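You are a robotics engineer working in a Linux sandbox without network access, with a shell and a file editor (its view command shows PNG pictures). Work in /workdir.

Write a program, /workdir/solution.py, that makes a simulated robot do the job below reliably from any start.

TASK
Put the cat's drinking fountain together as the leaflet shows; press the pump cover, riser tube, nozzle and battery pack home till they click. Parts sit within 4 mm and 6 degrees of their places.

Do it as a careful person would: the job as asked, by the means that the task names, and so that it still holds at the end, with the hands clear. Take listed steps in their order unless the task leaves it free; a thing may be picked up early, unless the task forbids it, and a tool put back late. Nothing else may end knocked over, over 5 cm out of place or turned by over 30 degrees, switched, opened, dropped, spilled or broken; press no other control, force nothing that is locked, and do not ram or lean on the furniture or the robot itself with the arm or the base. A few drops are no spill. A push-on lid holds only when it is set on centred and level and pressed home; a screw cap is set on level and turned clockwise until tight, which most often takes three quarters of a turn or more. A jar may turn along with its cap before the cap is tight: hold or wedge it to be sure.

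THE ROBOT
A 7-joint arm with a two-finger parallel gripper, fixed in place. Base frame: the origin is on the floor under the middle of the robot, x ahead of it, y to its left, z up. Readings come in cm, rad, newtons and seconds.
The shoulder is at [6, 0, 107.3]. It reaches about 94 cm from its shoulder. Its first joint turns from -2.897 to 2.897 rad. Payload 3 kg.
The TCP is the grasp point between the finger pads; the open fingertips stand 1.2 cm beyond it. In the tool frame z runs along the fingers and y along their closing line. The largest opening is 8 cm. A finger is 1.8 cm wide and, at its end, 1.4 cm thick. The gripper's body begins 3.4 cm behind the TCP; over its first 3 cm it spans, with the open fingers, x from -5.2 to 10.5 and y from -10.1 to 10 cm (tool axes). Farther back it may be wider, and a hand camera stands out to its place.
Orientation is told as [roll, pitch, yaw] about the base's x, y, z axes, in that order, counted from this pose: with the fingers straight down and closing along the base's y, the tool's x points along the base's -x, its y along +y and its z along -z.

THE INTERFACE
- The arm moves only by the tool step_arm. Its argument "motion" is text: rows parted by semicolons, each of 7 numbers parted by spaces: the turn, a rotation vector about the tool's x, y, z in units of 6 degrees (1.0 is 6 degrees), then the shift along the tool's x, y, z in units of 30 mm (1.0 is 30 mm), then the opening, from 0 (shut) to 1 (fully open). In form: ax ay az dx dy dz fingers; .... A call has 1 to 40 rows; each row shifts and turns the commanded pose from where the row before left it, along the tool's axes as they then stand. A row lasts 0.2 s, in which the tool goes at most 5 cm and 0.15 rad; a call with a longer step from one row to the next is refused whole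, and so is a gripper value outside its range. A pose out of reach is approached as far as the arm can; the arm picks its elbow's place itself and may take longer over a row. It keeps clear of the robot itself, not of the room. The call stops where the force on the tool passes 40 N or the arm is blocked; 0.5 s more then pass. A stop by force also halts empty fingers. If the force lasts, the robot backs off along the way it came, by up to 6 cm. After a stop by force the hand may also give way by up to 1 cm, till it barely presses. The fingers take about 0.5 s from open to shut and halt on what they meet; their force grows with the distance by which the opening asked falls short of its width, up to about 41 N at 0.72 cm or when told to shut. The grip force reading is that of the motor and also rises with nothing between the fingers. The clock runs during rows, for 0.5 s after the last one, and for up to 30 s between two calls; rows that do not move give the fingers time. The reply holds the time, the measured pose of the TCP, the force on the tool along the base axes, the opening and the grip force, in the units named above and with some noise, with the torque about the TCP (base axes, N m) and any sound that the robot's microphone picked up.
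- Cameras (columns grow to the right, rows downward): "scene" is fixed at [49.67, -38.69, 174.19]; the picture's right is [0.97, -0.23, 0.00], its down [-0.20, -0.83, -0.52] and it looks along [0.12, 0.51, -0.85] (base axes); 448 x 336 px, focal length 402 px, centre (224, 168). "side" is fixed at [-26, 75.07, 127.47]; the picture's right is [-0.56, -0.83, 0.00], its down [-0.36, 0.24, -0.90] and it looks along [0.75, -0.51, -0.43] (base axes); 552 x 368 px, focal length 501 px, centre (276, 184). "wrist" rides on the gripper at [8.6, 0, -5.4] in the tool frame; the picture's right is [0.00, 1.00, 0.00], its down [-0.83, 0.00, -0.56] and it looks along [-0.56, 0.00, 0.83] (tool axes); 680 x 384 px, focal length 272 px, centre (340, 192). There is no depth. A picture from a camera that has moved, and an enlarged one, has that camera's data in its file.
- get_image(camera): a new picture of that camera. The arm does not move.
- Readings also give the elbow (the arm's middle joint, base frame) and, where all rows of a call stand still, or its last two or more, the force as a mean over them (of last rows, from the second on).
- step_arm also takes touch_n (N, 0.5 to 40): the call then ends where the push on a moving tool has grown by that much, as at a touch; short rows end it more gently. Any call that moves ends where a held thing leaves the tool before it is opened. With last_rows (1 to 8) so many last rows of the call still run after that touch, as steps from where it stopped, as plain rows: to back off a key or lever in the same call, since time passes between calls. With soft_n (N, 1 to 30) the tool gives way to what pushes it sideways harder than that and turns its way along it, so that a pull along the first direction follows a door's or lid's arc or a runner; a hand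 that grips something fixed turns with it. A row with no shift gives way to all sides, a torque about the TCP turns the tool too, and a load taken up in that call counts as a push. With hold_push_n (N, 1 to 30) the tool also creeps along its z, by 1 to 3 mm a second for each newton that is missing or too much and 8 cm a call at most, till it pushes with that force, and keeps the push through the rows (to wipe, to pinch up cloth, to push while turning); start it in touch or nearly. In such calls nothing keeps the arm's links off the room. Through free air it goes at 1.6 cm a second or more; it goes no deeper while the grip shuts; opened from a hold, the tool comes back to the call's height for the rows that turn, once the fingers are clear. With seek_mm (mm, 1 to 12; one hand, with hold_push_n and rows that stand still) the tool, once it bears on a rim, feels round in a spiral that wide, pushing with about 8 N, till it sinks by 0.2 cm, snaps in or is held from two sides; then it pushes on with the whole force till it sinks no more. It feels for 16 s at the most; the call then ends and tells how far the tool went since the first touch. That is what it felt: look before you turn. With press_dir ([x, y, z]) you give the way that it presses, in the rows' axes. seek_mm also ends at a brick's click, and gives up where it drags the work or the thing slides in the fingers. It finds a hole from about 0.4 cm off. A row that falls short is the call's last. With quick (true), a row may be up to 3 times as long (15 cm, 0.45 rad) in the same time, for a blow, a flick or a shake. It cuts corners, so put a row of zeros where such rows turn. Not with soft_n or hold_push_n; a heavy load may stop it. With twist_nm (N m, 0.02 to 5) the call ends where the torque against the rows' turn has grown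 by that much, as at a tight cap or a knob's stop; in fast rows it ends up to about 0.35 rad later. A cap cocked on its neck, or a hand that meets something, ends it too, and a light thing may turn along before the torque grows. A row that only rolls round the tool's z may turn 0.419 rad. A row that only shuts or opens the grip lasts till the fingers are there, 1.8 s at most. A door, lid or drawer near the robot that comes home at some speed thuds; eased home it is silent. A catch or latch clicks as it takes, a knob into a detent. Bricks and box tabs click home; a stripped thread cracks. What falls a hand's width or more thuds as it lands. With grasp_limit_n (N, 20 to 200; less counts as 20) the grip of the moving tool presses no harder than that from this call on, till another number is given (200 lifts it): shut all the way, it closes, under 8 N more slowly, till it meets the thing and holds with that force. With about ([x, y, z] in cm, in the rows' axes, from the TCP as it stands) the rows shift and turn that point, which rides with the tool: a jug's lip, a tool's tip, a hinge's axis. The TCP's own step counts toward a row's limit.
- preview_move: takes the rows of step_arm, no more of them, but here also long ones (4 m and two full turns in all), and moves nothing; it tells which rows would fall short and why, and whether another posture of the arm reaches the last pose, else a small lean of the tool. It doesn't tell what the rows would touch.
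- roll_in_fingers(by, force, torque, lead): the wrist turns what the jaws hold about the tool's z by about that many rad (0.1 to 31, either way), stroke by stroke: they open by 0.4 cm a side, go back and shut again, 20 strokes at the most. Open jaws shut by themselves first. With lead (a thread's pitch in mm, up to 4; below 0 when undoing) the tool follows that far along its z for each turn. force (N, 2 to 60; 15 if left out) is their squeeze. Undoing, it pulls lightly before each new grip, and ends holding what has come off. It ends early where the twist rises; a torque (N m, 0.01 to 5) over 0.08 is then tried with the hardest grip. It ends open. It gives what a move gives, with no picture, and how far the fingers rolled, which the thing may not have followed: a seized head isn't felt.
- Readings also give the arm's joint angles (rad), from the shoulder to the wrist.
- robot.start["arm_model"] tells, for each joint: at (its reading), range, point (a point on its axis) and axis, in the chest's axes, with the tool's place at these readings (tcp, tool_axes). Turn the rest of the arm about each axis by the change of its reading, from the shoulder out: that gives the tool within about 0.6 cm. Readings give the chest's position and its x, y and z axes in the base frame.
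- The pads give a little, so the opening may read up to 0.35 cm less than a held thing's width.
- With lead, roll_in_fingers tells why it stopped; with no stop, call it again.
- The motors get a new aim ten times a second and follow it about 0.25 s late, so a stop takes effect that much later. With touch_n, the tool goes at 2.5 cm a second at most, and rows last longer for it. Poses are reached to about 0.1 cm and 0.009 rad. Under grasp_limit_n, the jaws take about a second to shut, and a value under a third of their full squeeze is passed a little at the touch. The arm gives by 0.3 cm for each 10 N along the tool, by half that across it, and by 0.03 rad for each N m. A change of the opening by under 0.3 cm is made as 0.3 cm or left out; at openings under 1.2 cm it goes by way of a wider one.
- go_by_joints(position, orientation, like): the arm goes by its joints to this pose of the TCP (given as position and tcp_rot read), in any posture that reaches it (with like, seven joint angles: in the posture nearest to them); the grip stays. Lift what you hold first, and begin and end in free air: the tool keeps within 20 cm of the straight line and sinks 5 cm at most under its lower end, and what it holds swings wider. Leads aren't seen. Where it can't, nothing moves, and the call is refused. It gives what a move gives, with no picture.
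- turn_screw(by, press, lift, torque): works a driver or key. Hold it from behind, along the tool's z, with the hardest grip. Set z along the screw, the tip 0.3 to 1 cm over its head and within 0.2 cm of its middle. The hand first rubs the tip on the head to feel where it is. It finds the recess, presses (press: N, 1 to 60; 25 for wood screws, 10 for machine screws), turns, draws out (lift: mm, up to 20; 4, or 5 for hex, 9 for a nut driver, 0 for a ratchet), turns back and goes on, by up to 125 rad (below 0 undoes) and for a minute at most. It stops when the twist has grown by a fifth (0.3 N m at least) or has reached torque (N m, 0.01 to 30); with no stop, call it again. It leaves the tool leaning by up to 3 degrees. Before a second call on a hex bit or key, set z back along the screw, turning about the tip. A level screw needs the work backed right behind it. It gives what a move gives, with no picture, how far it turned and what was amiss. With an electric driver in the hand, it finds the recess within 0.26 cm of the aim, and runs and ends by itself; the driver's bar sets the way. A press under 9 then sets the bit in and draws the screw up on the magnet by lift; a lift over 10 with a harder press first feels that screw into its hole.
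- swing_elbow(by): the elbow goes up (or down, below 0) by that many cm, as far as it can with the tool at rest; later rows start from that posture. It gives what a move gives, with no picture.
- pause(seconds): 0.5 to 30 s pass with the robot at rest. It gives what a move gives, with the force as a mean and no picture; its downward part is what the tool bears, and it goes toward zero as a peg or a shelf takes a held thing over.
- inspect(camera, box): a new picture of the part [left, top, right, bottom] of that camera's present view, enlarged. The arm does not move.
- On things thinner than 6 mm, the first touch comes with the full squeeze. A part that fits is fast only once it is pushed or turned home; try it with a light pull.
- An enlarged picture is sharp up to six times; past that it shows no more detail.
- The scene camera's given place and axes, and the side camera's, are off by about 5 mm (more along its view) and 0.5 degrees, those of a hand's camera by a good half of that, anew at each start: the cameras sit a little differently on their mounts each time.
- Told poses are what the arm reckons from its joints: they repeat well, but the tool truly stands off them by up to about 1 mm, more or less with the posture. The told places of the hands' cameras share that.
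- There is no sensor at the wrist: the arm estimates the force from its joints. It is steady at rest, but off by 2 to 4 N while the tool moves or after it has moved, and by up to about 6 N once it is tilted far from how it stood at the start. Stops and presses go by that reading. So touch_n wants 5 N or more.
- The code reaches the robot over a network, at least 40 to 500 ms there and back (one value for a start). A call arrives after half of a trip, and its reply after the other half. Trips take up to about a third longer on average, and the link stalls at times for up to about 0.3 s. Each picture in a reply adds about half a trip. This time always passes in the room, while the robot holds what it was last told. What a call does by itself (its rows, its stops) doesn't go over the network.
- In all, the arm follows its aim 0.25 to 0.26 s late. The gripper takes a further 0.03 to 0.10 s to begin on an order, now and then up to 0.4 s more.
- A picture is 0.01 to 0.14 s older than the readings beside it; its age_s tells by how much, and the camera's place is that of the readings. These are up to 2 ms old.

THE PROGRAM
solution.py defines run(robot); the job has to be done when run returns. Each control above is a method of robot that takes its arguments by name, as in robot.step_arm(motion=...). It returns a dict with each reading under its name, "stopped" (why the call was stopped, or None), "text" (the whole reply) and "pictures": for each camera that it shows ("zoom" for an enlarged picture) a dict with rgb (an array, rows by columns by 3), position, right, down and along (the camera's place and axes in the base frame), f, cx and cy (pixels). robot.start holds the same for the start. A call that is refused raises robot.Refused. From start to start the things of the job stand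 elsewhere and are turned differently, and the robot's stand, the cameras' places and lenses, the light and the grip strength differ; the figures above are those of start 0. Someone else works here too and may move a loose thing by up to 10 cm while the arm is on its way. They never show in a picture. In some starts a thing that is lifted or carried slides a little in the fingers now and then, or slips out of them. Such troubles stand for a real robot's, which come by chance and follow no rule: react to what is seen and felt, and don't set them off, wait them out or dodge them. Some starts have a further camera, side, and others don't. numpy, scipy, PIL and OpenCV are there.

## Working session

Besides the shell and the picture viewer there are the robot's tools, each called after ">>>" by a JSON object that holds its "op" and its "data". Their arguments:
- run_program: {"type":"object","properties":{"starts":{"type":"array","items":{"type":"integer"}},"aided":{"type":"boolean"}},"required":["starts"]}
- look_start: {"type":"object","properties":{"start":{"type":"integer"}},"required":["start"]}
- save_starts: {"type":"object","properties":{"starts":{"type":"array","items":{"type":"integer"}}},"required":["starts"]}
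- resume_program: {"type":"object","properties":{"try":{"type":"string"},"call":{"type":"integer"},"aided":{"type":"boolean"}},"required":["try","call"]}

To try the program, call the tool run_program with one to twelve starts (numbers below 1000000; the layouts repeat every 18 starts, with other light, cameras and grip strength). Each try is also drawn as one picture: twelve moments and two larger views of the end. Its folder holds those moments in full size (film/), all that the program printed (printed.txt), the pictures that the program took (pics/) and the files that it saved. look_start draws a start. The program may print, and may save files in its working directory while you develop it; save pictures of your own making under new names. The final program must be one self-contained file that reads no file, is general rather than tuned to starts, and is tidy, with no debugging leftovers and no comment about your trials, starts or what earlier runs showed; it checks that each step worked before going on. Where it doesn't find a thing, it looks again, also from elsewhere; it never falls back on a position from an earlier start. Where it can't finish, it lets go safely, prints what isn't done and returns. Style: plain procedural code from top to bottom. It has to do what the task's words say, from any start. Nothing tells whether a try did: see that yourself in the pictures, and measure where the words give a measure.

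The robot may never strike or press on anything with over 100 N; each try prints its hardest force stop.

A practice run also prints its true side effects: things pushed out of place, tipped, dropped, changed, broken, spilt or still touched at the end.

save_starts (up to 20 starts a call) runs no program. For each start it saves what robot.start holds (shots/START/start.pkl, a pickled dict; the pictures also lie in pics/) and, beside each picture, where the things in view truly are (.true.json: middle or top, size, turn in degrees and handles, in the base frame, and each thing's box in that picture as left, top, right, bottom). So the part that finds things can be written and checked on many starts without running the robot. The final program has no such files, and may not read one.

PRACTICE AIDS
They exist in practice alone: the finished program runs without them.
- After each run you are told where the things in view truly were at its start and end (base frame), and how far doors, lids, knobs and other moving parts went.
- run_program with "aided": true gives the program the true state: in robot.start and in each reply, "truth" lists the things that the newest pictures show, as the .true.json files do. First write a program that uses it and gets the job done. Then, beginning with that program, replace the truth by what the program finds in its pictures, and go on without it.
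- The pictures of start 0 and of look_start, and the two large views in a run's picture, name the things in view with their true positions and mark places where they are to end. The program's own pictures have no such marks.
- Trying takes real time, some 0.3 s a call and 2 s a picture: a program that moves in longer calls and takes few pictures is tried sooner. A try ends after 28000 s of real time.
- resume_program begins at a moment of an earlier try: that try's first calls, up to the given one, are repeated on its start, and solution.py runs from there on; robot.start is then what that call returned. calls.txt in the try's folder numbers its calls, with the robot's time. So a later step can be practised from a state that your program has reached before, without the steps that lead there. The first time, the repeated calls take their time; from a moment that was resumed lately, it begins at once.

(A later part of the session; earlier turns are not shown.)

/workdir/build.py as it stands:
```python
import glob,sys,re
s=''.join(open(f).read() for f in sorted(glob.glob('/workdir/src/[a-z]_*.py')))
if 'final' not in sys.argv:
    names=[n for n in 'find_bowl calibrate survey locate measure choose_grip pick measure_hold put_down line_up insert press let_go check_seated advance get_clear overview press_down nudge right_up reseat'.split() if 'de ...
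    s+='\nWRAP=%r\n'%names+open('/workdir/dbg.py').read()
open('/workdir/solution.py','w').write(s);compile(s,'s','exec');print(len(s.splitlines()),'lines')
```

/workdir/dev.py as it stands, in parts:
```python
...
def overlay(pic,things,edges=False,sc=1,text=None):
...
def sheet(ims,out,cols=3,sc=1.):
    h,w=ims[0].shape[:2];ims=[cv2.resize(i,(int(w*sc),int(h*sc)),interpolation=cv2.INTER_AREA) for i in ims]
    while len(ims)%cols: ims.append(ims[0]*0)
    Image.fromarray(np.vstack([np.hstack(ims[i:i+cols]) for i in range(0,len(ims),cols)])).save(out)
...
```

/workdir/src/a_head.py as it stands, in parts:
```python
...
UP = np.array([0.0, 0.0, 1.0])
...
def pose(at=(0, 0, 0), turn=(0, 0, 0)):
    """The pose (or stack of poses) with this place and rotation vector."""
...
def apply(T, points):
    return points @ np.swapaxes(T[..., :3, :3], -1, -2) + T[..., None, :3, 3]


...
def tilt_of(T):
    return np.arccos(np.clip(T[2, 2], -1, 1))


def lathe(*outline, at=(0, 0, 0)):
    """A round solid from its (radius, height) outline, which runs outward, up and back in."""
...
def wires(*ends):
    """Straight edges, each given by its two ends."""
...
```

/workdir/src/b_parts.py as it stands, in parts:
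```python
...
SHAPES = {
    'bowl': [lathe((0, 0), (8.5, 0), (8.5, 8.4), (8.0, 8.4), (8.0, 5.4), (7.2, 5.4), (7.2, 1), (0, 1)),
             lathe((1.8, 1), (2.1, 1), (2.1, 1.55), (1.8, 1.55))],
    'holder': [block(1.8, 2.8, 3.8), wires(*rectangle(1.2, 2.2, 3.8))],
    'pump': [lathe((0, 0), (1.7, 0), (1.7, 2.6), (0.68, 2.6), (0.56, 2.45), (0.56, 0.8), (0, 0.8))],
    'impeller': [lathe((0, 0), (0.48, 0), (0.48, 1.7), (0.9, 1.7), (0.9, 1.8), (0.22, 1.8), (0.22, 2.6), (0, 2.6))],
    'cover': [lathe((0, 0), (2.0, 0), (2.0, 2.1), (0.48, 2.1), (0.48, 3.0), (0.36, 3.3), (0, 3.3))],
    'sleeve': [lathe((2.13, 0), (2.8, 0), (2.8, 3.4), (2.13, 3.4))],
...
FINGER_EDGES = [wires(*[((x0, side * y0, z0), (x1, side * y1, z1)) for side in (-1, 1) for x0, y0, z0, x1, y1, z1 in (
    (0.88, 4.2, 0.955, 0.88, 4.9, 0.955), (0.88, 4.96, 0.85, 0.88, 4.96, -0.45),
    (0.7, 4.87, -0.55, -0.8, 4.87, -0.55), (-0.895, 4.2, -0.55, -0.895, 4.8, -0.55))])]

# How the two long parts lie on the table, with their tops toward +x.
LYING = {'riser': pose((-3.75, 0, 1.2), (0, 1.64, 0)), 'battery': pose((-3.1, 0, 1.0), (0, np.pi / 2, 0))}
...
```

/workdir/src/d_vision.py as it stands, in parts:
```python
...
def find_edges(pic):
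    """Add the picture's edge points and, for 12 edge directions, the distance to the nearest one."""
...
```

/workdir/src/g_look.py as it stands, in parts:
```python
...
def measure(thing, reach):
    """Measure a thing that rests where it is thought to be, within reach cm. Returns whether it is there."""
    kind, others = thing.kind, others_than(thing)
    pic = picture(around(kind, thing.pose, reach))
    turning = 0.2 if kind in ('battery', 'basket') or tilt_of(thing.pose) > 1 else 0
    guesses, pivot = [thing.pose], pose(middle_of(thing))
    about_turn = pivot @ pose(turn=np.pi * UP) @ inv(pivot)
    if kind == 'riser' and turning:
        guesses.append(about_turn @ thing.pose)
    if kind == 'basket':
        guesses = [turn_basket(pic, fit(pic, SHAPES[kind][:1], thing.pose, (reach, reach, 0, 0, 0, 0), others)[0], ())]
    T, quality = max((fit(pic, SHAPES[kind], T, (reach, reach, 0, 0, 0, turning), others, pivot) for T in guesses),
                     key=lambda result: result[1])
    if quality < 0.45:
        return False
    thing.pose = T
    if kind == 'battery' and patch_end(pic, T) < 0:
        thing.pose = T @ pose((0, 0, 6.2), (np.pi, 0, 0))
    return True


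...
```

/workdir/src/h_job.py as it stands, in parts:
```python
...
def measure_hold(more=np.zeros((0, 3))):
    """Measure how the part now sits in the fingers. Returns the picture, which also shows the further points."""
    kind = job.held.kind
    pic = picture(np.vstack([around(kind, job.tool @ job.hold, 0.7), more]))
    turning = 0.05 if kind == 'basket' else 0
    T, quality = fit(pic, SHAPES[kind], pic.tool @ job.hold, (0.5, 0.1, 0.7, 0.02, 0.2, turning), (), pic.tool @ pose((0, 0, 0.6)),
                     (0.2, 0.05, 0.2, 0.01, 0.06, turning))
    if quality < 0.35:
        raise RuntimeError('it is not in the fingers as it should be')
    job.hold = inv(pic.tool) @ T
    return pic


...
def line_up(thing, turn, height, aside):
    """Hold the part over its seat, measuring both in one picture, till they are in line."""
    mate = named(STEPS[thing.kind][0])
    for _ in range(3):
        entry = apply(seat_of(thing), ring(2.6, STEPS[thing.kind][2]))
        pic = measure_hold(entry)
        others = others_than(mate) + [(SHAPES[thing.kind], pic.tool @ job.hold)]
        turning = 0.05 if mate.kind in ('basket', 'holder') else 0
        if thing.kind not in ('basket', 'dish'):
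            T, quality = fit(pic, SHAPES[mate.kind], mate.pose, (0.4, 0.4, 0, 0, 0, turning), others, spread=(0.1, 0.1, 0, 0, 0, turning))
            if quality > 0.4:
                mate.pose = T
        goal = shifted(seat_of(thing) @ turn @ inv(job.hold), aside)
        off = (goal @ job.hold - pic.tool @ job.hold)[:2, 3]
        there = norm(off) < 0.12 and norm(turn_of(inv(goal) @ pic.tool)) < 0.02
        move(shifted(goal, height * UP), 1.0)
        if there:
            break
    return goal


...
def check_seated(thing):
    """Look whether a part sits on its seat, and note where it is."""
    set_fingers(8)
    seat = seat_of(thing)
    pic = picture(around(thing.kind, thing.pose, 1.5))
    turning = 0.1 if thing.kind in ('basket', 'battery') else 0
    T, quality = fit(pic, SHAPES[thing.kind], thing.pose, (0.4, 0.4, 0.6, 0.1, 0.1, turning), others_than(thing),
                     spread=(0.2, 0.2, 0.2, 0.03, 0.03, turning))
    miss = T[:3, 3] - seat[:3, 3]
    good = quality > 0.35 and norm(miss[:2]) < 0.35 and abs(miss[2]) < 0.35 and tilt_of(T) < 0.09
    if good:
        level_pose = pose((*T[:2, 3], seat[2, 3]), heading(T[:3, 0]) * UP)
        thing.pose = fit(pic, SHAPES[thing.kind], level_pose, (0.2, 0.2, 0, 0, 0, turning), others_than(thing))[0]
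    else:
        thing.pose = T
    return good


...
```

```bash
cd /workdir; sed -n 38,150p runs/014_start2/log.txt | cut -c1-220
```

```text
  49   50.3   step 5  [41.61, -61.22, 105.43] [-0.003, 0.168, -1.047] F [-1.3, 0.1, 0.8] w 8.0 0.1  
  50   50.3 stock [('bowl', [49.9, -22.6]), ('holder', [49.8, -32.9]), ('block', [37.8, 0.5]), ('pump', [47.3, 8.0]), ('impeller', [47.4, -0.2]), ('cover', [53.2, 14.8]), ('sleeve', [35.0, -10.5]), ('riser', [43.9, -7.2]
  50   50.3 >advance pump
  50   50.3  >locate pump
  50   50.3   >overview
  52   58.1    step 18  [48.7, 8.09, 94.31] [0.0, 0.452, 0.192] F [-1.8, -1.2, 0.0] w 8.0 0.1  
  53   58.1   >measure pump
  54   58.1    fit#18 pump q0.92 d [-0.06 -0.08 -0.  ] [-0. -0.  0.] ERR [-0.06, 0.02, -0.04] tilt 0.0/0
  54   58.1   = True
  54   58.1  >choose_grip pump
  55   58.1  grip True ([47.24, 7.92, 77.28, -0.0, -0.0, 0.0, 0.07], (4.9, 3.4))
  55   58.1  >pick pump
  56   61.0   step 4  [47.25, 7.88, 82.32] [-0.001, 0.004, 0.262] F [-1.6, -0.1, 0.0] w 4.9 0.1  
  56   61.0   >measure pump
  57   61.0    fit#19 pump q0.68 d [0.05 0.02 0.  ] [ 0. -0. -0.] ERR [-0.01, 0.04, -0.04] tilt 0.0/0
  57   61.0   = True
  58   62.9   step 1  [47.31, 7.95, 80.24] [-0.001, 0.004, 0.26] F [-0.9, -0.5, 1.3] w 4.9 0.1  
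  59   64.7   step 6 {'touch_n': 7} [47.34, 7.97, 77.25] [-0.001, 0.004, 0.26] F [-1.5, 0.7, 1.5] w 4.9 0.1  
  60   65.7   step 1  [47.35, 7.95, 77.27] [0.004, 0.0, 0.26] F [-1.1, -0.1, 0.0] w 3.3 25.9  
  61   66.9   step 3  [47.29, 7.92, 79.7] [0.004, 0.0, 0.26] F [-0.9, -0.5, -1.5] w 3.3 25.7  
  61   66.9  >insert pump
  63   68.4   step 2  [47.24, 7.94, 87.72] [0.004, 0.0, 0.262] F [-1.0, -1.0, -1.9] w 3.3 26.4  
  64   69.7   step 8  [48.08, -0.96, 87.66] [0.002, -0.005, 0.016] F [-1.8, -0.8, 0.2] w 0.0 17.0 thud stopped in row 3: the held thing left the tool; the commanded pose is now the measured one
  64   69.7   ! it slipped out of the fingers
  64   69.7  ! it slipped out of the fingers
  64   69.7 >get_clear
  65   70.7  step 1  [48.08, -0.95, 87.66] [0.0, -0.005, 0.016] F [-2.0, -0.8, 0.2] w 1.0 0.1  
  66   72.1  step 4  [48.08, -0.95, 92.65] [0.0, -0.005, 0.016] F [-0.8, -1.9, -0.1] w 1.0 0.0  
  66   72.1 >advance pump
  66   72.1  >locate pump
  66   72.1   >overview
  68   73.9    step 4  [48.67, 8.22, 94.33] [-0.005, 0.45, 0.187] F [-1.0, -0.8, -0.7] w 7.97 0.1  
  69   73.9   >measure pump
  70   73.9    fit#21 pump q0.93 d [-0.05  0.03 -0.  ] [ 0. -0.  0.] ERR [-0.1, 0.03, -0.04] tilt 0.0/0
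  70   73.9   = True
  70   73.9  >choose_grip pump
  71   73.9  grip True ([47.0, 8.53, 77.28, -0.0, -0.0, 0.0, 0.06], (4.9, 3.4))
  71   73.9  >pick pump
  72   77.1   step 4  [47.05, 8.58, 82.35] [-0.002, 0.002, 0.258] F [-0.9, -1.6, 0.4] w 4.87 0.1  
  72   77.1   >measure pump
  73   77.1    fit#22 pump q0.71 d [-0. -0.  0.] [ 0. -0. -0.] ERR [-0.1, 0.03, -0.04] tilt 0.0/0
  73   77.1   = True
  74   78.2   step 1  [47.0, 8.53, 80.25] [0.0, 0.0, 0.258] F [-0.5, 0.4, 1.2] w 4.87 0.1  
  75   80.0   step 6 {'touch_n': 7} [47.03, 8.53, 77.29] [0.0, 0.002, 0.258] F [0.1, 0.3, 1.8] w 4.87 0.0  
  76   81.5   step 1  [47.03, 8.53, 77.3] [0.0, 0.0, 0.266] F [-0.1, -0.1, 1.7] w 3.3 25.9  
  77   82.7   step 3  [47.0, 8.49, 79.76] [0.0, 0.002, 0.266] F [-1.6, 1.0, -2.2] w 3.3 25.9  
  77   82.7  >insert pump
  79   84.1   step 2  [47.01, 8.51, 87.72] [0.0, 0.002, 0.266] F [-0.3, -1.5, -1.3] w 3.3 26.2  
  80   86.4   step 8  [49.83, -22.68, 87.6] [0.002, -0.002, -0.522] F [-1.1, 0.0, 0.7] w 3.3 26.0  
  81   87.4   step 2  [49.88, -22.6, 80.33] [0.002, -0.003, -0.52] F [-1.7, -1.6, 0.3] w 3.3 26.5  
  81   87.4   >line_up pump
  81   87.4    >measure_hold
  82   87.4     fit#23 pump q0.72 d [-0.02  0.   -0.02] [ 0.1 -0.3 -0. ] ERR [-0.05, 0.04, -0.0] tilt 0.5/0
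  82   87.4    fit#23 bowl q0.53 d [ 0.05 -0.02 -0.  ] [0. 0. 0.] ERR [0.01, 0.02, -0.04] tilt 0.0/0
  83   88.8    step 1  [49.94, -22.59, 79.65] [0.0, 0.005, -0.52] F [-1.6, -1.4, 1.5] w 3.3 25.6  
  84   90.0   step 3 {'touch_n': 6} [49.87, -22.57, 79.09] [0.0, 0.005, -0.52] F [-0.8, -0.4, 1.1] w 3.3 26.1  
  84   90.0   >let_go
  85   91.0    step 1  [49.88, -22.57, 79.09] [0.0, 0.005, -0.52] F [-0.8, -0.4, 1.7] w 4.6 0.0  
  86   92.2    step 3  [49.85, -22.63, 81.58] [0.0, 0.005, -0.52] F [-1.3, -0.4, -2.7] w 4.6 0.1  
  87   93.2    step 2  [49.92, -22.62, 85.65] [0.0, 0.003, -0.519] F [-1.4, -0.1, -1.1] w 4.6 0.1  
  87   93.2  >check_seated pump
  88   94.2   step 1  [49.93, -22.63, 85.64] [0.0, 0.005, -0.52] F [-1.3, -0.2, -1.2] w 8.0 0.1  
  89   94.2   fit#24 pump q0.75 d [-0.09  0.03  0.02] [-0.9  0.   0. ] ERR [-0.08, 0.07, -0.02] tilt 0.9/0
  89   94.2   fit#24 pump q0.77 d [0.01 0.03 0.  ] [-0. -0. -0.] ERR [-0.07, 0.08, -0.04] tilt 0.0/0
  89   94.2  = True
  89   94.2 >advance impeller
  89   94.2  >locate impeller
  89   94.2   >overview
  91   95.8    step 1  [49.94, -22.62, 85.79] [0.0, 0.005, -0.52] F [-1.6, -0.5, -1.0] w 8.0 0.1  
  92   97.6    step 6  [48.89, -0.26, 94.34] [0.002, 0.445, -0.005] F [-1.9, -1.0, -0.1] w 8.0 0.1  
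  93   97.6   >measure impeller
  94   97.6    fit#26 impeller q0.60 d [-0.18  0.13 -0.  ] [-0.  0.  0.] ERR [-0.13, 0.03, -0.04] tilt 0.0/0
  94   97.6   = True
  94   97.6  >choose_grip impeller
  95   97.6  grip True ([47.27, -0.87, 77.21, -0.0, 0.0, 0.0, -0.76], (3.3, 1.8))
  95   97.6  >pick impeller
  96  101.3   step 7  [47.35, -0.93, 82.26] [0.004, 0.002, -0.787] F [-1.2, 1.4, 0.2] w 3.27 0.1  
  96  101.3   >measure impeller
  97  101.3    fit#27 impeller q0.36 d [0.07 0.02 0.  ] [-0. -0.  0.] ERR [-0.06, 0.04, -0.04] tilt 0.0/0
  97  101.3   = False
  97  101.3   ! it is no longer where it was
  97  101.3  ! it is no longer where it was
  97  101.3 >get_clear
  98  102.7  step 1  [47.36, -0.93, 82.21] [0.004, 0.002, -0.787] F [-1.5, 1.1, 0.4] w 4.27 0.0  
  99  104.0  step 4  [47.25, -0.93, 87.23] [0.004, 0.002, -0.787] F [0.1, -0.5, -0.3] w 4.27 0.1  
  99  104.0 >advance impeller
  99  104.0  >locate impeller
  99  104.0   >overview
 101  106.5    step 7  [48.7, -0.96, 94.39] [-0.003, 0.45, -0.021] F [-2.1, 0.3, -1.9] w 7.97 0.1  
 102  106.5   >measure impeller
 103  106.5    fit#29 impeller q0.59 d [ 0.1 -0.1  0. ] [0. 0. 0.] ERR [-0.1, 0.05, -0.04] tilt 0.0/0
 103  106.5   = True
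 103  106.5  >choose_grip impeller
 104  106.5  grip True ([47.3, -0.85, 77.21, 0.0, 0.0, -0.0, -0.76], (3.3, 1.8))
 104  106.5  >pick impeller
 105  110.0   step 7  [47.33, -0.89, 82.24] [0.0, -0.003, -0.789] F [-1.3, -0.8, 1.2] w 3.32 0.0  
 105  110.0   >measure impeller
 106  110.0    fit#30 impeller q0.38 d [ 0.01 -0.   -0.  ] [-0. -0. -0.] ERR [-0.09, 0.04, -0.04] tilt 0.0/0
 106  110.0   = False
 106  110.0   ! it is no longer where it was
 106  110.0  ! it is no longer where it was
 106  110.0 >get_clear
 107  111.3  step 1  [47.31, -0.91, 82.25] [0.0, -0.004, -0.787] F [-1.5, -0.9, 1.3] w 4.32 0.0  
 108  112.7  step 4  [47.28, -0.9, 87.19] [0.0, -0.002, -0.787] F [-1.1, -1.3, 0.3] w 4.32 0.2  
 108  112.7 >advance impeller
 108  112.7  >locate impeller
 108  112.7   >overview
 110  115.2    step 7  [48.73, -0.93, 94.35] [0.004, 0.451, -0.018] F [-1.6, -0.2, -0.3] w 8.0 0.1  
 111  115.2   >measure impeller
 112  115.2    fit#32 impeller q0.63 d [ 0.34 -0.35 -0.  ] [0. 0. 0.] ERR [-0.11, 0.05, -0.04] tilt 0.0/0
 112  115.2   = True
 112  115.2  >choose_grip impeller
 113  115.2  grip True ([47.29, -0.85, 77.21, 0.0, 0.0, -0.0, -0.77], (3.3, 1.8))
```

```bash
cd /workdir; cat dev.py
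```

```text
import glob,pickle,sys,time
for f in sorted(glob.glob('/workdir/src/[a-z]_*.py')): exec(compile(open(f).read(),f,'exec'))
from PIL import Image
NAMES={'cat fountain bowl':'bowl','fountain pump':'pump','impeller':'impeller','pump cover':'cover','foam sleeve':'sleeve','riser tube':'riser','filter basket':'basket','carbon filter':'filter','steel drinking dish':'dish','flower spout':'flower','nozzle':'nozzle','battery pack':'battery','small drying block':'block','fountain leaflet':'leaflet'}
def old(f,c=np.zeros(6),w=None):
    d=pickle.load(open(f,'rb'));p=d['pic'];tool=np.eye(4);tool[:3,:3]=d['R'];tool[:3,3]=d['p']
    A=np.array([p['right'],p['down'],p['along']]).T;A=Rotation.from_matrix(A).as_matrix()
    T=np.eye(4);T[:3,:3]=Rotation.from_rotvec(d['R']@c[3:6]).as_matrix()@A;T[:3,3]=p['position']+d['R']@c[:3]
    w=d.get('w',8) if w is None else w
    pic=SimpleNamespace(rgb=p['rgb'],pose=T,f=p['f'],centre=np.array([p['cx'],p['cy']])-.5,tool=tool,width=w,fingers=([SimpleNamespace(low=a,high=b,section=None) for a,b in fingers(w)],tool),truth=d.get('truth'))
    find_edges(pic);return pic
def overlay(pic,things,edges=False,sc=1,text=None):
    im=cv2.resize(pic.rgb,None,fx=sc,fy=sc,interpolation=cv2.INTER_CUBIC).copy()
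    if edges:
        for u,v in pic.edges.data[:,:2]: im[int(np.clip((v+.5)*sc,0,im.shape[0]-1)),int(np.clip((u+.5)*sc,0,im.shape[1]-1))]=(0,255,255)
    for k,(sh,T) in enumerate(things):
        pts,_=shown(pic,sh,T,[t for j,t in enumerate(things) if j!=k])
        for u,v in project(pic,apply(T,pts)): cv2.circle(im,(int(((u+.5)*sc-.5)*16),int(((v+.5)*sc-.5)*16)),14,(255,0,0),-1,cv2.LINE_AA,4)
    if text: cv2.putText(im,text,(3,14),0,.5,(255,255,0),1)
    return im
def sheet(ims,out,cols=3,sc=1.):
    h,w=ims[0].shape[:2];ims=[cv2.resize(i,(int(w*sc),int(h*sc)),interpolation=cv2.INTER_AREA) for i in ims]
    while len(ims)%cols: ims.append(ims[0]*0)
    Image.fromarray(np.vstack([np.hstack(ims[i:i+cols]) for i in range(0,len(ims),cols)])).save(out)
def bowl_truth(t):
    b=[x for x in t if x['name']=='cat fountain bowl'][0];y=np.radians(b['yaw']);return np.array([*b['centre'][:2],74])-1.8*level(y),y
np.set_printoptions(precision=3,suppress=True,linewidth=170)
```

```bash
cd /workdir; cat >> dev.py <<'EOF'
def rundir(r):
    return r if '/' in str(r) else sorted(glob.glob('/workdir/runs/%03d_*'%int(r)))[0]
_C={}
def pics(r):
    if r not in _C: _C[r]=pickle.load(open(rundir(r)+'/pics.pkl','rb'))
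    return _C[r]
def load(d,edges=True):
    pic=SimpleNamespace(rgb=cv2.imdecode(d['jpg'],1),pose=d['pose'],f=d['f'],centre=d['centre'],tool=d['tool'],width=d['width'],truth=d['truth'],d=d,
      fingers=([SimpleNamespace(low=a,high=b,section=None) for a,b in fingers(d['width'])],d['tool']))
    if edges: find_edges(pic)
    return pic
EOF
cat > pv.py <<'EOF'
# pv.py run id,id,... [-e edges] [-n no overlay] [-c cols] [-s scale]
exec(open('/workdir/dev.py').read())
a=sys.argv[1:];opt=lambda k,d:type(d)(a[a.index(k)+1]) if k in a else d
ims=[]
for spec in [x for x in a if ':' in x]:
  r,ids=spec.split(':')
  for i in ids.split(','):
    d=pics(r)[int(i)];p=load(d);th=[]
    for f in d['fits'] if '-n' not in a else []:
        th=[t for t in th if t[2]!=f['kind']]+[(FINGER_EDGES if f['kind']=='fingers' else SHAPES[f['kind']],f['T'],f['kind'])]
    ims.append(overlay(p,[t[:2] for t in th],'-e' in a,1,'%s:%s %s %s'%(r,i,d['where'].split('/')[-1],' '.join('%s %.2f'%(f['kind'],f['q']) for f in d['fits']))))
    ims[-1]=cv2.resize(ims[-1],(680,384))
sheet(ims,'/workdir/v.png',min(opt('-c',2),len(ims)),opt('-s',1.))
EOF
python3 pv.py 14:26,27,19,23 -e
```

```text
(no output)
```

View /workdir/v.png

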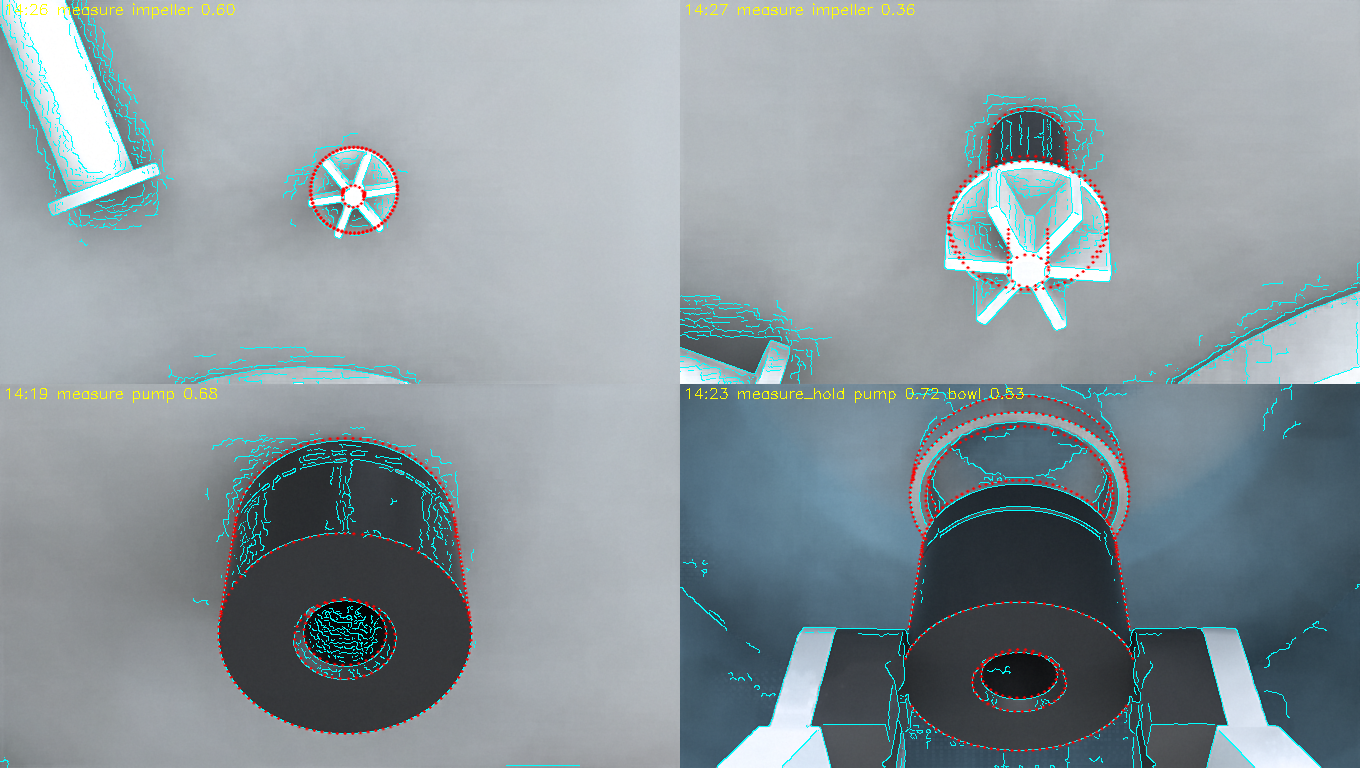

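```bash
cd /workdir; python3 - <<'EOF'
import re
def sub(f,a,b):
    s=open(f).read();assert a in s,(f,a);open(f,'w').write(s.replace(a,b))
sub('src/b_parts.py',"""    'impeller': [lathe((0, 0), (0.48, 0), (0.48, 1.7), (0.9, 1.7), (0.9, 1.8), (0.22, 1.8), (0.22, 2.6), (0, 2.6))],
""","""    'impeller': [lathe((0, 0), (0.48, 0), (0.48, 1.7), (0.9, 1.7), (0.9, 1.8), (0.22, 1.8), (0.22, 2.6), (0, 2.6)),
                 wires(*[apply(pose(turn=k * np.pi / 3 * UP), np.array([(0.22, y, 2.6), (0.9, y, 2.6)]))
                         for k in range(6) for y in (-0.055, 0.055)])],
""")
sub('src/g_look.py',"turning = 0.2 if kind in ('battery', 'basket') or tilt_of(thing.pose) > 1 else 0","turning = 0.2 if tilt_of(thing.pose) > 1 else TURNING.get(kind, 0)")
sub('src/h_job.py',"turning = 0.05 if kind == 'basket' else 0\n","turning = TURNING.get(kind, 0) if kind != 'battery' else 0\n")
sub('src/h_job.py',"turning = 0.1 if thing.kind in ('basket', 'battery') else 0","turning = TURNING.get(thing.kind, 0)")
sub('src/h_job.py',"turning = 0.05 if mate.kind in ('basket', 'holder') else 0","turning = TURNING.get(mate.kind, 0)")
sub('src/b_parts.py',"# How the two long","# How far a part that is not round may stand turned from how it is thought to.\nTURNING = {'impeller': 0.55, 'basket': 0.1, 'battery': 0.15, 'holder': 0.05}\n\n# How the two long")
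sub('src/g_look.py',"if quality < 0.45:\n        return False","if quality < 0.3:\n        return False")
sub('src/h_job.py',"if quality < 0.35:","if quality < 0.25:")
sub('src/h_job.py',"good = quality > 0.35","good = quality > 0.25")
EOF
python3 build.py
```

```text
1323 lines
```

>>> {"op": "run_program", "data": {"starts": [2], "aided": true}}

```text
start 2: the program ran to its end; ended at 1080 s after 1053 calls; force stops 0; side effects: none; picture: runs/015_start2/film.png
truly, at the start (base frame, cm): cat fountain bowl middle [49.9, -24.4, 78.2], turned -90.0 degrees; fountain pump middle [47.3, 7.9, 75.3], turned -15.0 degrees; impeller middle [47.4, -0.9, 75.3], turned 99.0 degrees; foam sleeve middle [35.0, -10.6, 75.7], turned -13.0 degrees; filter basket middle [59.4, -2.1, 75.7], turned 90.0 degrees; carbon filter middle [34.0, -48.7, 74.8], turned 32.0 degrees; carbon filter middle [62.8, -44.9, 74.8], turned 43.0 degrees; carbon filter middle [33.0, -60.4, 74.8], turned -59.0 degrees; steel drinking dish middle [49.0, -51.1, 75.1], turned 179.0 degrees; flower spout middle [32.3, -37.3, 74.8], turned -167.0 degrees; pump cover middle [53.5, 14.8, 75.6], turned -23.0 degrees; riser tube middle [44.0, -7.5, 74.9], turned 125.0 degrees; nozzle middle [32.9, -26.6, 74.8], turned -174.0 degrees; battery pack middle [64.1, -61.0, 75.0], turned 157.0 degrees; small drying block middle [37.8, 0.5, 74.8], turned -90.0 degrees
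truly, at the end (base frame, cm): cat fountain bowl middle [49.9, -24.4, 78.2], turned -90.0 degrees; fountain pump middle [50.0, -22.6, 76.3], turned -48.0 degrees; impeller middle [50.0, -22.7, 77.1], turned 41.0 degrees; foam sleeve middle [49.9, -22.6, 76.7], turned -25.0 degrees; filter basket middle [50.0, -22.7, 81.1], turned 30.0 degrees; carbon filter middle [47.7, -26.6, 80.5], turned -19.0 degrees; carbon filter middle [47.7, -18.8, 80.5], turned -154.0 degrees; steel drinking dish middle [50.0, -22.7, 82.8], turned -165.0 degrees; flower spout middle [49.9, -22.6, 84.7], turned -126.0 degrees; pump cover middle [50.0, -22.6, 78.4], turned -56.0 degrees; riser tube middle [50.0, -22.6, 82.7], turned -36.0 degrees; nozzle middle [55.6, -44.6, 74.8], turned -162.0 degrees; battery pack middle [64.1, -61.0, 75.0], turned 157.0 degrees; fountain leaflet middle [81.1, -34.0, 87.3], turned -90.0 degrees
The nozzle: it would not go in.
The nozzle: it would not go in.
The nozzle: it would not go in.
The nozzle: it would not go in.
The nozzle: it would not go in.
The nozzle: it would not go in.
The nozzle: it would not go in.
The nozzle: it would not go in.
The nozzle: it would not go in.
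Not fitted: nozzle, battery.
calls 1053 pics 268 cpu 89 t 1079.6
```

```bash
cd /workdir; grep -n "advance" runs/015_start2/log.txt | head -30; grep -E "fit#|grip|!" runs/015_start2/log.txt | sed -n 7,140p | cut -c1-170
```

```text
31:  37   37.0 >advance pump
68:  60   65.5 >advance impeller
110:  86   93.3 >advance cover
155: 116  130.8 >advance sleeve
200: 143  159.1 >advance riser
238: 167  182.9 >advance riser
272: 189  207.1 >advance riser
317: 219  243.6 >advance basket
358: 244  274.7 >advance filter
400: 270  303.4 >advance filter
437: 293  330.9 >advance filter
502: 332  373.9 >advance dish
562: 371  430.6 >advance flower
606: 398  461.4 >advance nozzle
736: 474  530.7 >advance nozzle
858: 546  599.0 >advance nozzle
983: 619  666.2 >advance nozzle
1106: 692  734.6 >advance nozzle
1228: 764  803.1 >advance nozzle
1355: 839  874.6 >advance nozzle
1473: 909  941.7 >advance nozzle
1594: 980 1009.1 >advance nozzle
  41   44.2    fit#14 pump q0.91 d [-0.06 -0.1  -0.  ] [-0. -0. -0.] ERR [-0.06, 0.0, -0.03] tilt 0.0/0
  41   44.2  >choose_grip pump
  42   44.2  grip True ([47.24, 7.9, 77.29, -0.0, -0.0, 0.0, 0.07], (4.9, 3.4))
  44   47.4    fit#15 pump q0.66 d [0.07 0.02 0.  ] [-0. -0. -0.] ERR [0.01, 0.02, -0.03] tilt 0.0/0
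  53   58.7     fit#16 pump q0.69 d [-0.01  0.   -0.03] [ 0.1 -0.5  0. ] ERR [-0.04, 0.03, 0.03] tilt 0.6/0
  53   58.7    fit#16 bowl q0.57 d [ 0.08 -0.04 -0.  ] [ 0.  0. -0.] ERR [0.03, 0.01, -0.03] tilt 0.0/0
  60   65.5   fit#17 pump q0.81 d [-0.05  0.05  0.07] [-0.  0. -0.] ERR [-0.11, 0.06, 0.04] tilt 0.0/0
  60   65.5   fit#17 pump q0.72 d [ 0.04 -0.02  0.  ] [-0. -0.  0.] ERR [-0.07, 0.04, -0.03] tilt 0.0/0
  65   69.0    fit#19 impeller q0.59 d [-0.4  -0.35  0.  ] [ -0.    0.  -21.3] ERR [-0.1, 0.05, -0.03] tilt 0.0/0
  65   69.0  >choose_grip impeller
  66   69.0  grip True ([47.3, -0.85, 77.22, -0.0, 0.0, 0.0, 0.7], (3.3, 1.8))
  68   72.6    fit#20 impeller q0.42 d [0.02 0.   0.  ] [ 0.  -0.   0.9] ERR [-0.08, 0.05, -0.03] tilt 0.0/0
  77   82.9     fit#21 impeller q0.54 d [ 0.06  0.01 -0.08] [-0.3 -0.4 13.3] ERR [-0.08, 0.04, 0.01] tilt 0.6/0
  77   82.9    fit#21 pump q0.71 d [ 0.02 -0.02  0.  ] [-0. -0. -0.] ERR [-0.05, 0.02, -0.03] tilt 0.0/0
  79   84.3     fit#22 impeller q0.54 d [-0.04 -0.    0.01] [ 0.1 -0.7  0.4] ERR [-0.07, 0.02, 0.05] tilt 0.6/0
  79   84.3    fit#22 pump q0.69 d [-0.03  0.02  0.  ] [ 0. -0. -0.] ERR [-0.08, 0.04, -0.03] tilt 0.0/0
  86   93.3   fit#23 impeller q0.43 d [-0.01 -0.03  0.1 ] [-0.5 -1.3  0.4] ERR [-0.02, 0.02, 0.07] tilt 1.4/0
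  86   93.3   fit#23 impeller q0.45 d [ 0. -0.  0.] [-0.  -0.  -0.3] ERR [0.01, 0.0, -0.03] tilt 0.0/0
  91   97.6    fit#25 cover q0.65 d [-0.03  0.03 -0.  ] [ 0. -0.  0.] ERR [-0.08, -0.02, 0.02] tilt 0.0/0
  91   97.6  >choose_grip cover
  92   97.6  grip True ([53.42, 14.78, 77.37, -0.0, -0.0, 0.0, -0.04], (2.46, 0.96))
  94  100.8    fit#26 cover q0.55 d [ 0.03  0.02 -0.  ] [ 0. -0.  0.] ERR [-0.05, 0.0, 0.02] tilt 0.0/0
 104  113.5     fit#27 cover q0.85 d [ 0.04  0.   -0.07] [ 0.2 -1.2  0. ] ERR [-0.06, 0.04, 0.08] tilt 1.1/0
 104  113.5    fit#27 pump q0.67 d [ 0.01 -0.02  0.  ] [-0.  0.  0.] ERR [-0.07, 0.02, -0.03] tilt 0.0/0
 116  130.8   fit#28 cover q0.73 d [-0.08 -0.01 -0.17] [ 0.7  1.8 -0. ] ERR [-0.0, -0.01, -0.16] tilt 1.9/0
 116  130.8   fit#28 cover q0.59 d [-0.04  0.03 -0.  ] [-0. -0.  0.] ERR [-0.09, 0.04, 0.02] tilt 0.0/0
 120  133.2    fit#30 sleeve q0.82 d [-0.07 -0.06  0.  ] [-0.  0. -0.] ERR [-0.03, 0.04, -0.03] tilt 0.0/0
 120  133.2  >choose_grip sleeve
 121  133.2  grip True ([34.97, -10.56, 77.57, -0.0, 0.0, 0.0, 0.09], (7.1, 5.6))
 123  136.1    fit#31 sleeve q0.65 d [0.02 0.   0.  ] [ 0.  0. -0.] ERR [-0.02, 0.04, -0.03] tilt 0.0/0
 132  146.1     fit#32 sleeve q0.70 d [-0.3   0.01  0.2 ] [-0. -1. -0.] ERR [0.12, -0.14, -0.13] tilt 0.9/0
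 132  146.1    fit#32 cover q0.44 d [-0.13  0.1  -0.  ] [-0. -0.  0.] ERR [-0.23, 0.14, 0.02] tilt 0.0/0
 134  147.3     fit#33 sleeve q0.69 d [ 0.03  0.   -0.01] [-0.   0.1  0. ] ERR [0.15, -0.07, -0.12] tilt 0.1/1
 134  147.3    fit#33 cover q0.71 d [ 0.14 -0.11  0.  ] [0. 0. 0.] ERR [-0.08, 0.03, 0.02] tilt 0.0/0
 136  148.4     fit#34 sleeve q0.70 d [-0.07  0.    0.05] [-0.1 -0.2  0. ] ERR [0.17, -0.07, -0.17] tilt 0.2/1
 136  148.4    fit#34 cover q0.58 d [ 0.  0. -0.] [-0. -0.  0.] ERR [-0.08, 0.04, 0.02] tilt 0.0/0
 143  159.1   fit#35 sleeve q0.95 d [ 0.06 -0.04  0.07] [-0.1 -0.  -0. ] ERR [-0.12, 0.1, 0.03] tilt 0.1/0
 143  159.1   fit#35 sleeve q0.83 d [ 0.02 -0.01  0.  ] [-0.  0. -0.] ERR [-0.1, 0.09, -0.03] tilt 0.0/0
 148  162.4    fit#37 riser q0.68 d [0.13 0.08 0.  ] [-0.  -0.   0.4] ERR [-0.01, 0.08, 0.01] tilt 94.0/94
 148  162.4    fit#37 riser q0.48 d [-0.16 -0.5  -0.  ] [ 0.  -0.  -0.3] ERR [-0.1, 0.05, 0.01] tilt 94.0/94
 148  162.4  >choose_grip riser
 148  162.4  grip True None
 148  162.4  >choose_grip riser
 149  162.4  grip False ([42.58, -7.96, 75.39, -0.0, -0.0, 0.0, -0.17], (np.float64(5.190255202440447), 1.4))
 152  166.6    fit#38 riser q0.59 d [-0.05  0.01  0.  ] [ 0.  -0.   0.1] ERR [-0.06, 0.08, 0.01] tilt 94.0/94
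 152  166.6    fit#38 riser q0.39 d [-0.21 -0.26  0.  ] [-0.   0.  -3.6] ERR [0.07, 0.14, 0.01] tilt 94.0/94
 158  173.5   fit#39 riser q0.37 d [-0.48  0.02  0.47] [ 0.  10.8  0. ] ERR [-0.72, 0.32, 0.21] tilt 83.3/94
 162  177.0    fit#40 riser q0.41 d [-0.14 -0.05 -0.54] [ 0.  -6.1  0. ] ERR [-0.66, -0.1, 0.26] tilt 100.1/105
 171  185.0    fit#42 riser q0.68 d [0.34 0.06 0.  ] [-0.  -0.   0.2] ERR [-0.05, 0.01, 0.01] tilt 94.0/94
 171  185.0    fit#42 riser q0.47 d [ 0.1  -0.54 -0.  ] [ 0. -0. -0.] ERR [-0.2, -0.02, 0.01] tilt 94.0/94
 171  185.0  >choose_grip riser
 172  185.0  grip True ([46.39, 8.44, 75.44, -0.01, -0.26, 0.0, -0.04], (3.2, 1.4))
 174  188.7    fit#43 riser q0.63 d [0.02 0.03 0.  ] [ 0. -0. -0.] ERR [-0.03, 0.04, 0.01] tilt 94.0/94
 174  188.7    fit#43 riser q0.33 d [ 0.8  -0.42  0.  ] [-0.   0.   0.5] ERR [0.84, 0.19, 0.01] tilt 94.0/94
 180  195.3   fit#44 riser q0.58 d [ 0.07 -0.03 -0.02] [0.5 0.3 0. ] ERR [-0.11, 0.05, 0.06] tilt 93.7/94
 184  200.3    fit#45 riser q0.65 d [ 0.    0.01 -0.01] [0.6 0.  0. ] ERR [-0.06, 0.05, 0.11] tilt 0.1/0
 193  209.9    fit#47 riser q0.77 d [-0.05  0.04  0.  ] [-0.  0.  0.] ERR [-0.06, 0.02, 0.02] tilt 0.0/0
 193  209.9  >choose_grip riser
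 194  209.9  grip True ([47.94, 9.22, 80.47, -0.0, 0.0, 0.0, -0.0], (2.9, 1.4))
 196  212.6    fit#48 riser q0.63 d [-0.09 -0.03  0.  ] [ 0.  0. -0.] ERR [-0.14, -0.02, 0.02] tilt 0.0/0
 205  222.6     fit#49 riser q0.77 d [-0.05  0.03 -0.1 ] [-0.1  0.1 -0. ] ERR [-0.13, 0.06, 0.12] tilt 0.3/0
 205  222.6    fit#49 cover q0.70 d [-0.03  0.08 -0.  ] [-0.  0.  0.] ERR [-0.11, 0.02, 0.02] tilt 0.0/0
 219  243.6   fit#50 riser q0.72 d [ 0.02 -0.04  0.18] [-0.  0.  0.] ERR [-0.19, 0.08, 0.09] tilt 0.0/0
 219  243.6   fit#50 riser q0.59 d [ 0.07 -0.04  0.  ] [0. 0. 0.] ERR [-0.12, 0.04, -0.08] tilt 0.0/0
 223  246.2    fit#52 basket q0.70 d [-0.18  0.17  0.  ] [-0. -0. -0.] ERR [-0.08, 0.02, -0.03] tilt 0.0/0
 223  246.2    fit#52 basket q0.59 d [0.01 0.02 0.  ] [-0.  -0.  -0.1] ERR [-0.07, 0.04, -0.03] tilt 0.0/0
 223  246.2  >choose_grip basket
 224  246.2  grip True ([59.33, -2.06, 76.77, -0.0, -0.0, 0.0, 0.56], (3.7, 2.2))
 226  250.0    fit#53 basket q0.57 d [-0.02  0.01  0.  ] [ 0. -0. -0.] ERR [-0.09, 0.05, -0.03] tilt 0.0/0
 226  250.0    fit#53 basket q0.51 d [ 0.03 -0.05  0.  ] [-0.  -0.   2.2] ERR [-0.06, -0.0, -0.03] tilt 0.0/0
 235  260.3     fit#54 basket q0.47 d [ 0.04  0.01 -0.08] [0.  0.7 1.4] ERR [-0.03, 0.09, 0.01] tilt 0.5/0
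 237  261.5     fit#55 basket q0.49 d [-0.01  0.   -0.02] [ 0.  -0.5  0. ] ERR [-0.04, 0.06, 0.06] tilt 0.5/1
 244  274.7   fit#56 basket q0.53 d [ 0.02 -0.05  0.18] [-1.4 -0.1 -0.2] ERR [0.0, 0.13, 0.14] tilt 1.4/0
 244  274.7   fit#56 basket q0.51 d [ 0.01 -0.    0.  ] [-0.  -0.   0.1] ERR [0.02, 0.09, -0.03] tilt 0.0/0
 249  279.4    fit#58 filter q0.83 d [-0.05  0.14 -0.  ] [-0.  0.  0.] ERR [-0.1, 0.04, -0.03] tilt 0.0/0
 249  279.4  >choose_grip filter
 250  279.4  grip True ([32.9, -60.36, 75.87, -0.0, -0.0, 0.0, 0.1], (5.9, 4.4))
 252  282.7    fit#59 filter q0.65 d [ 0.03 -0.03  0.  ] [-0. -0. -0.] ERR [-0.07, 0.01, -0.03] tilt 0.0/0
 261  294.0     fit#60 filter q0.49 d [ 0.03  0.01 -0.04] [-0.   0.2  0. ] ERR [-0.03, 0.03, 0.05] tilt 0.1/0
 261  294.0    fit#60 basket q0.46 d [0.11 0.03 0.  ] [-0.   0.   0.2] ERR [0.12, 0.12, -0.03] tilt 0.0/0
 263  295.4     fit#61 filter q0.36 d [ 0. -0. -0.] [ 0.  -0.1 -0. ] ERR [-0.08, 0.05, 0.07] tilt 0.1/0
 263  295.4    fit#61 basket q0.45 d [0.02 0.02 0.  ] [-0.  -0.  -0.3] ERR [0.14, 0.14, -0.03] tilt 0.0/0
 270  303.4   fit#62 filter q0.71 d [-0.01  0.02  0.03] [ 0.1 -0.   0. ] ERR [-0.09, 0.03, -0.01] tilt 0.1/0
 270  303.4   fit#62 filter q0.68 d [ 0.02 -0.    0.  ] [ 0. -0. -0.] ERR [-0.08, 0.03, -0.03] tilt 0.0/0
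 274  306.1    fit#64 filter q0.80 d [-0.2   0.13 -0.  ] [0. 0. 0.] ERR [-0.05, 0.03, -0.03] tilt 0.0/0
 274  306.1  >choose_grip filter
 275  306.1  grip True ([62.75, -44.87, 75.87, -0.0, 0.0, 0.0, -0.12], (5.9, 4.4))
 277  309.2    fit#65 filter q0.64 d [ 0.03 -0.01  0.  ] [-0. -0.  0.] ERR [-0.02, 0.03, -0.03] tilt 0.0/0
 286  323.1     fit#66 filter q0.51 d [ 0.04  0.   -0.03] [-0.  0.  0.] ERR [-0.1, 0.04, -0.01] tilt 0.3/0
 286  323.1    fit#66 basket q0.52 d [-0.16  0.11  0.  ] [0.  0.  0.9] ERR [-0.12, 0.15, -0.03] tilt 0.0/0
 293  330.9   fit#67 filter q0.74 d [-0.05  0.05  0.05] [-0.2 -0.2 -0. ] ERR [-0.05, 0.07, 0.02] tilt 0.2/0
 293  330.9   fit#67 filter q0.67 d [-0.02  0.04  0.  ] [ 0.  0. -0.] ERR [-0.07, 0.1, -0.03] tilt 0.0/0
 299  339.1    fit#69 filter q0.89 d [-0.03 -0.07 -0.  ] [-0. -0. -0.] ERR [-0.08, 0.13, -0.03] tilt 0.0/0
 299  339.1  >choose_grip filter
 300  339.1  grip True ([33.92, -48.57, 75.87, 0.0, -0.0, 0.0, 0.0], (5.9, 4.4))
 302  341.9    fit#70 filter q0.63 d [ 0.03 -0.03  0.  ] [-0. -0. -0.] ERR [-0.05, 0.1, -0.03] tilt 0.0/0
 311  352.9     fit#71 filter q0.50 d [ 0.01  0.01 -0.03] [-0.2  0.2  0. ] ERR [-0.05, 0.03, 0.01] tilt 0.5/1
 311  352.9    fit#71 basket q0.48 d [-0.1  -0.14  0.  ] [0.  0.  0.2] ERR [-0.12, -0.08, -0.03] tilt 0.0/0
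 313  354.2     fit#72 filter q0.36 d [ 0.01 -0.   -0.  ] [-0.   0.1  0. ] ERR [-0.0, -0.0, -0.01] tilt 0.1/0
 313  354.2    fit#72 basket q0.50 d [-0.02  0.01 -0.  ] [0.  0.  0.3] ERR [-0.13, -0.07, -0.03] tilt 0.0/0
 317  358.4     fit#73 filter q0.34 d [-0.02  0.   -0.  ] [-0.1 -0.6  0. ] ERR [-0.01, -0.0, -0.01] tilt 0.6/1
 317  358.4    fit#73 basket q0.44 d [-0.03 -0.09 -0.  ] [ 0.  -0.  -0.4] ERR [-0.16, -0.06, -0.03] tilt 0.0/0
 321  362.7     fit#74 filter q0.33 d [ 0. -0.  0.] [-0.  -0.1 -0. ] ERR [-0.04, 0.04, 0.03] tilt 0.2/0
 321  362.7    fit#74 basket q0.50 d [-0.01 -0.03  0.  ] [-0.   0.  -0.2] ERR [-0.17, -0.09, -0.03] tilt 0.0/0
 323  364.4     fit#75 filter q0.34 d [ 0. -0. -0.] [ 0.  0. -0.] ERR [0.0, 0.05, -0.03] tilt 0.2/0
 323  364.4    fit#75 basket q0.46 d [-0.03  0.04 -0.  ] [ 0.  -0.   0.6] ERR [-0.21, -0.05, -0.03] tilt 0.0/0
 325  365.7     fit#76 filter q0.37 d [ 0.01 -0.    0.  ] [ 0.1  0.2 -0. ] ERR [-0.08, 0.06, 0.06] tilt 0.1/0
 325  365.7    fit#76 basket q0.48 d [ 0.03 -0.04  0.  ] [ 0.  -0.  -0.6] ERR [-0.18, -0.09, -0.03] tilt 0.0/0
 332  373.9   fit#77 filter q0.77 d [ 0.05 -0.03  0.04] [0.1 0.  0. ] ERR [-0.04, 0.08, 0.0] tilt 0.1/0
 332  373.9   fit#77 filter q0.71 d [-0.01 -0.02  0.  ] [-0.  0. -0.] ERR [-0.05, 0.06, -0.03] tilt 0.0/0
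 336  377.4    fit#79 dish q0.76 d [-0.17 -0.17  0.  ] [-0. -0. -0.] ERR [-0.12, 0.08, -0.03] tilt 0.0/0
 336  377.4  >choose_grip dish
 337  377.4  grip True ([48.88, -51.02, 75.97, -0.0, -0.0, 0.0, 0.09], (4.5, 3.0))
 339  380.8    fit#80 dish q0.68 d [0.   0.01 0.  ] [-0. -0. -0.] ERR [-0.12, 0.09, -0.03] tilt 0.0/0
 348  391.1     fit#81 dish q0.72 d [ 0.02  0.   -0.04] [-0.   0.3  0. ] ERR [-0.05, 0.07, -0.01] tilt 0.3/0
 352  399.5     fit#82 dish q0.71 d [ 0.02 -0.   -0.  ] [ 0.1  0.7 -0. ] ERR [-0.1, 0.03, 0.03] tilt 0.6/0
 356  407.9     fit#83 dish q0.71 d [ 0.01 -0.   -0.  ] [ 0.   0.3 -0. ] ERR [-0.08, 0.07, 0.0] tilt 0.4/0
 358  409.2     fit#84 dish q0.71 d [0.   0.   0.01] [ 0. -0.  0.] ERR [-0.07, 0.04, 0.06] tilt 0.0/0
 362  417.4     fit#85 dish q0.73 d [0.01 0.01 0.3 ] [-0.2  0.2  0. ] ERR [-0.06, 0.12, 0.06] tilt 0.3/0
 364  418.6     fit#86 dish q0.71 d [-0. -0. -0.] [-0. -0.  0.] ERR [-0.08, 0.1, 0.01] tilt 0.3/0
 371  430.6   fit#87 dish q0.77 d [-0.22 -0.    0.14] [-0.   0.1 -0. ] ERR [-0.14, 0.03, 0.01] tilt 0.1/0
 371  430.6   fit#87 dish q0.46 d [-0.02 -0.08  0.  ] [-0. -0. -0.] ERR [-0.16, -0.05, -0.13] tilt 0.0/0
 375  433.4    fit#89 flower q0.69 d [0.03 0.04 0.  ] [-0. -0. -0.] ERR [-0.07, 0.09, -0.08] tilt 0.0/0
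 375  433.4  >choose_grip flower
 376  433.4  grip True ([32.23, -37.21, 75.77, 0.0, -0.0, 0.0, -0.09], (7.0, 5.5))
 378  436.4    fit#90 flower q0.43 d [ 0.06 -0.04  0.  ] [-0. -0.  0.] ERR [-0.01, 0.05, -0.08] tilt 0.0/0
 387  446.4     fit#91 flower q0.56 d [ 0.08  0.   -0.05] [ 0.   0.2 -0. ] ERR [-0.11, 0.1, -0.04] tilt 0.1/0
 387  446.4    fit#91 riser q0.72 d [-0.16  0.02 -0.  ] [ 0. -0.  0.] ERR [-0.08, 0.06, -0.08] tilt 0.0/0
 391  451.4     fit#92 flower q0.58 d [0.02 0.   0.01] [ 0.1 -0.6  0. ] ERR [-0.05, 0.07, -0.01] tilt 0.7/0
 391  451.4    fit#92 riser q0.95 d [0.03 0.03 0.  ] [-0.  0.  0.] ERR [-0.14, 0.09, -0.08] tilt 0.0/0
 398  461.4   fit#93 flower q0.76 d [0.04 0.04 0.19] [-0.1 -0.1 -0. ] ERR [-0.11, 0.12, 0.0] tilt 0.2/0
 398  461.4   fit#93 flower q0.46 d [ 0.07 -0.02  0.  ] [ 0.  0. -0.] ERR [-0.04, 0.1, -0.18] tilt 0.0/0
 402  464.0    fit#95 nozzle q0.89 d [-0.11 -0.    0.  ] [-0.  0. -0.] ERR [-0.11, 0.1, 0.02] tilt 0.0/0
 402  464.0  >choose_grip nozzle
```

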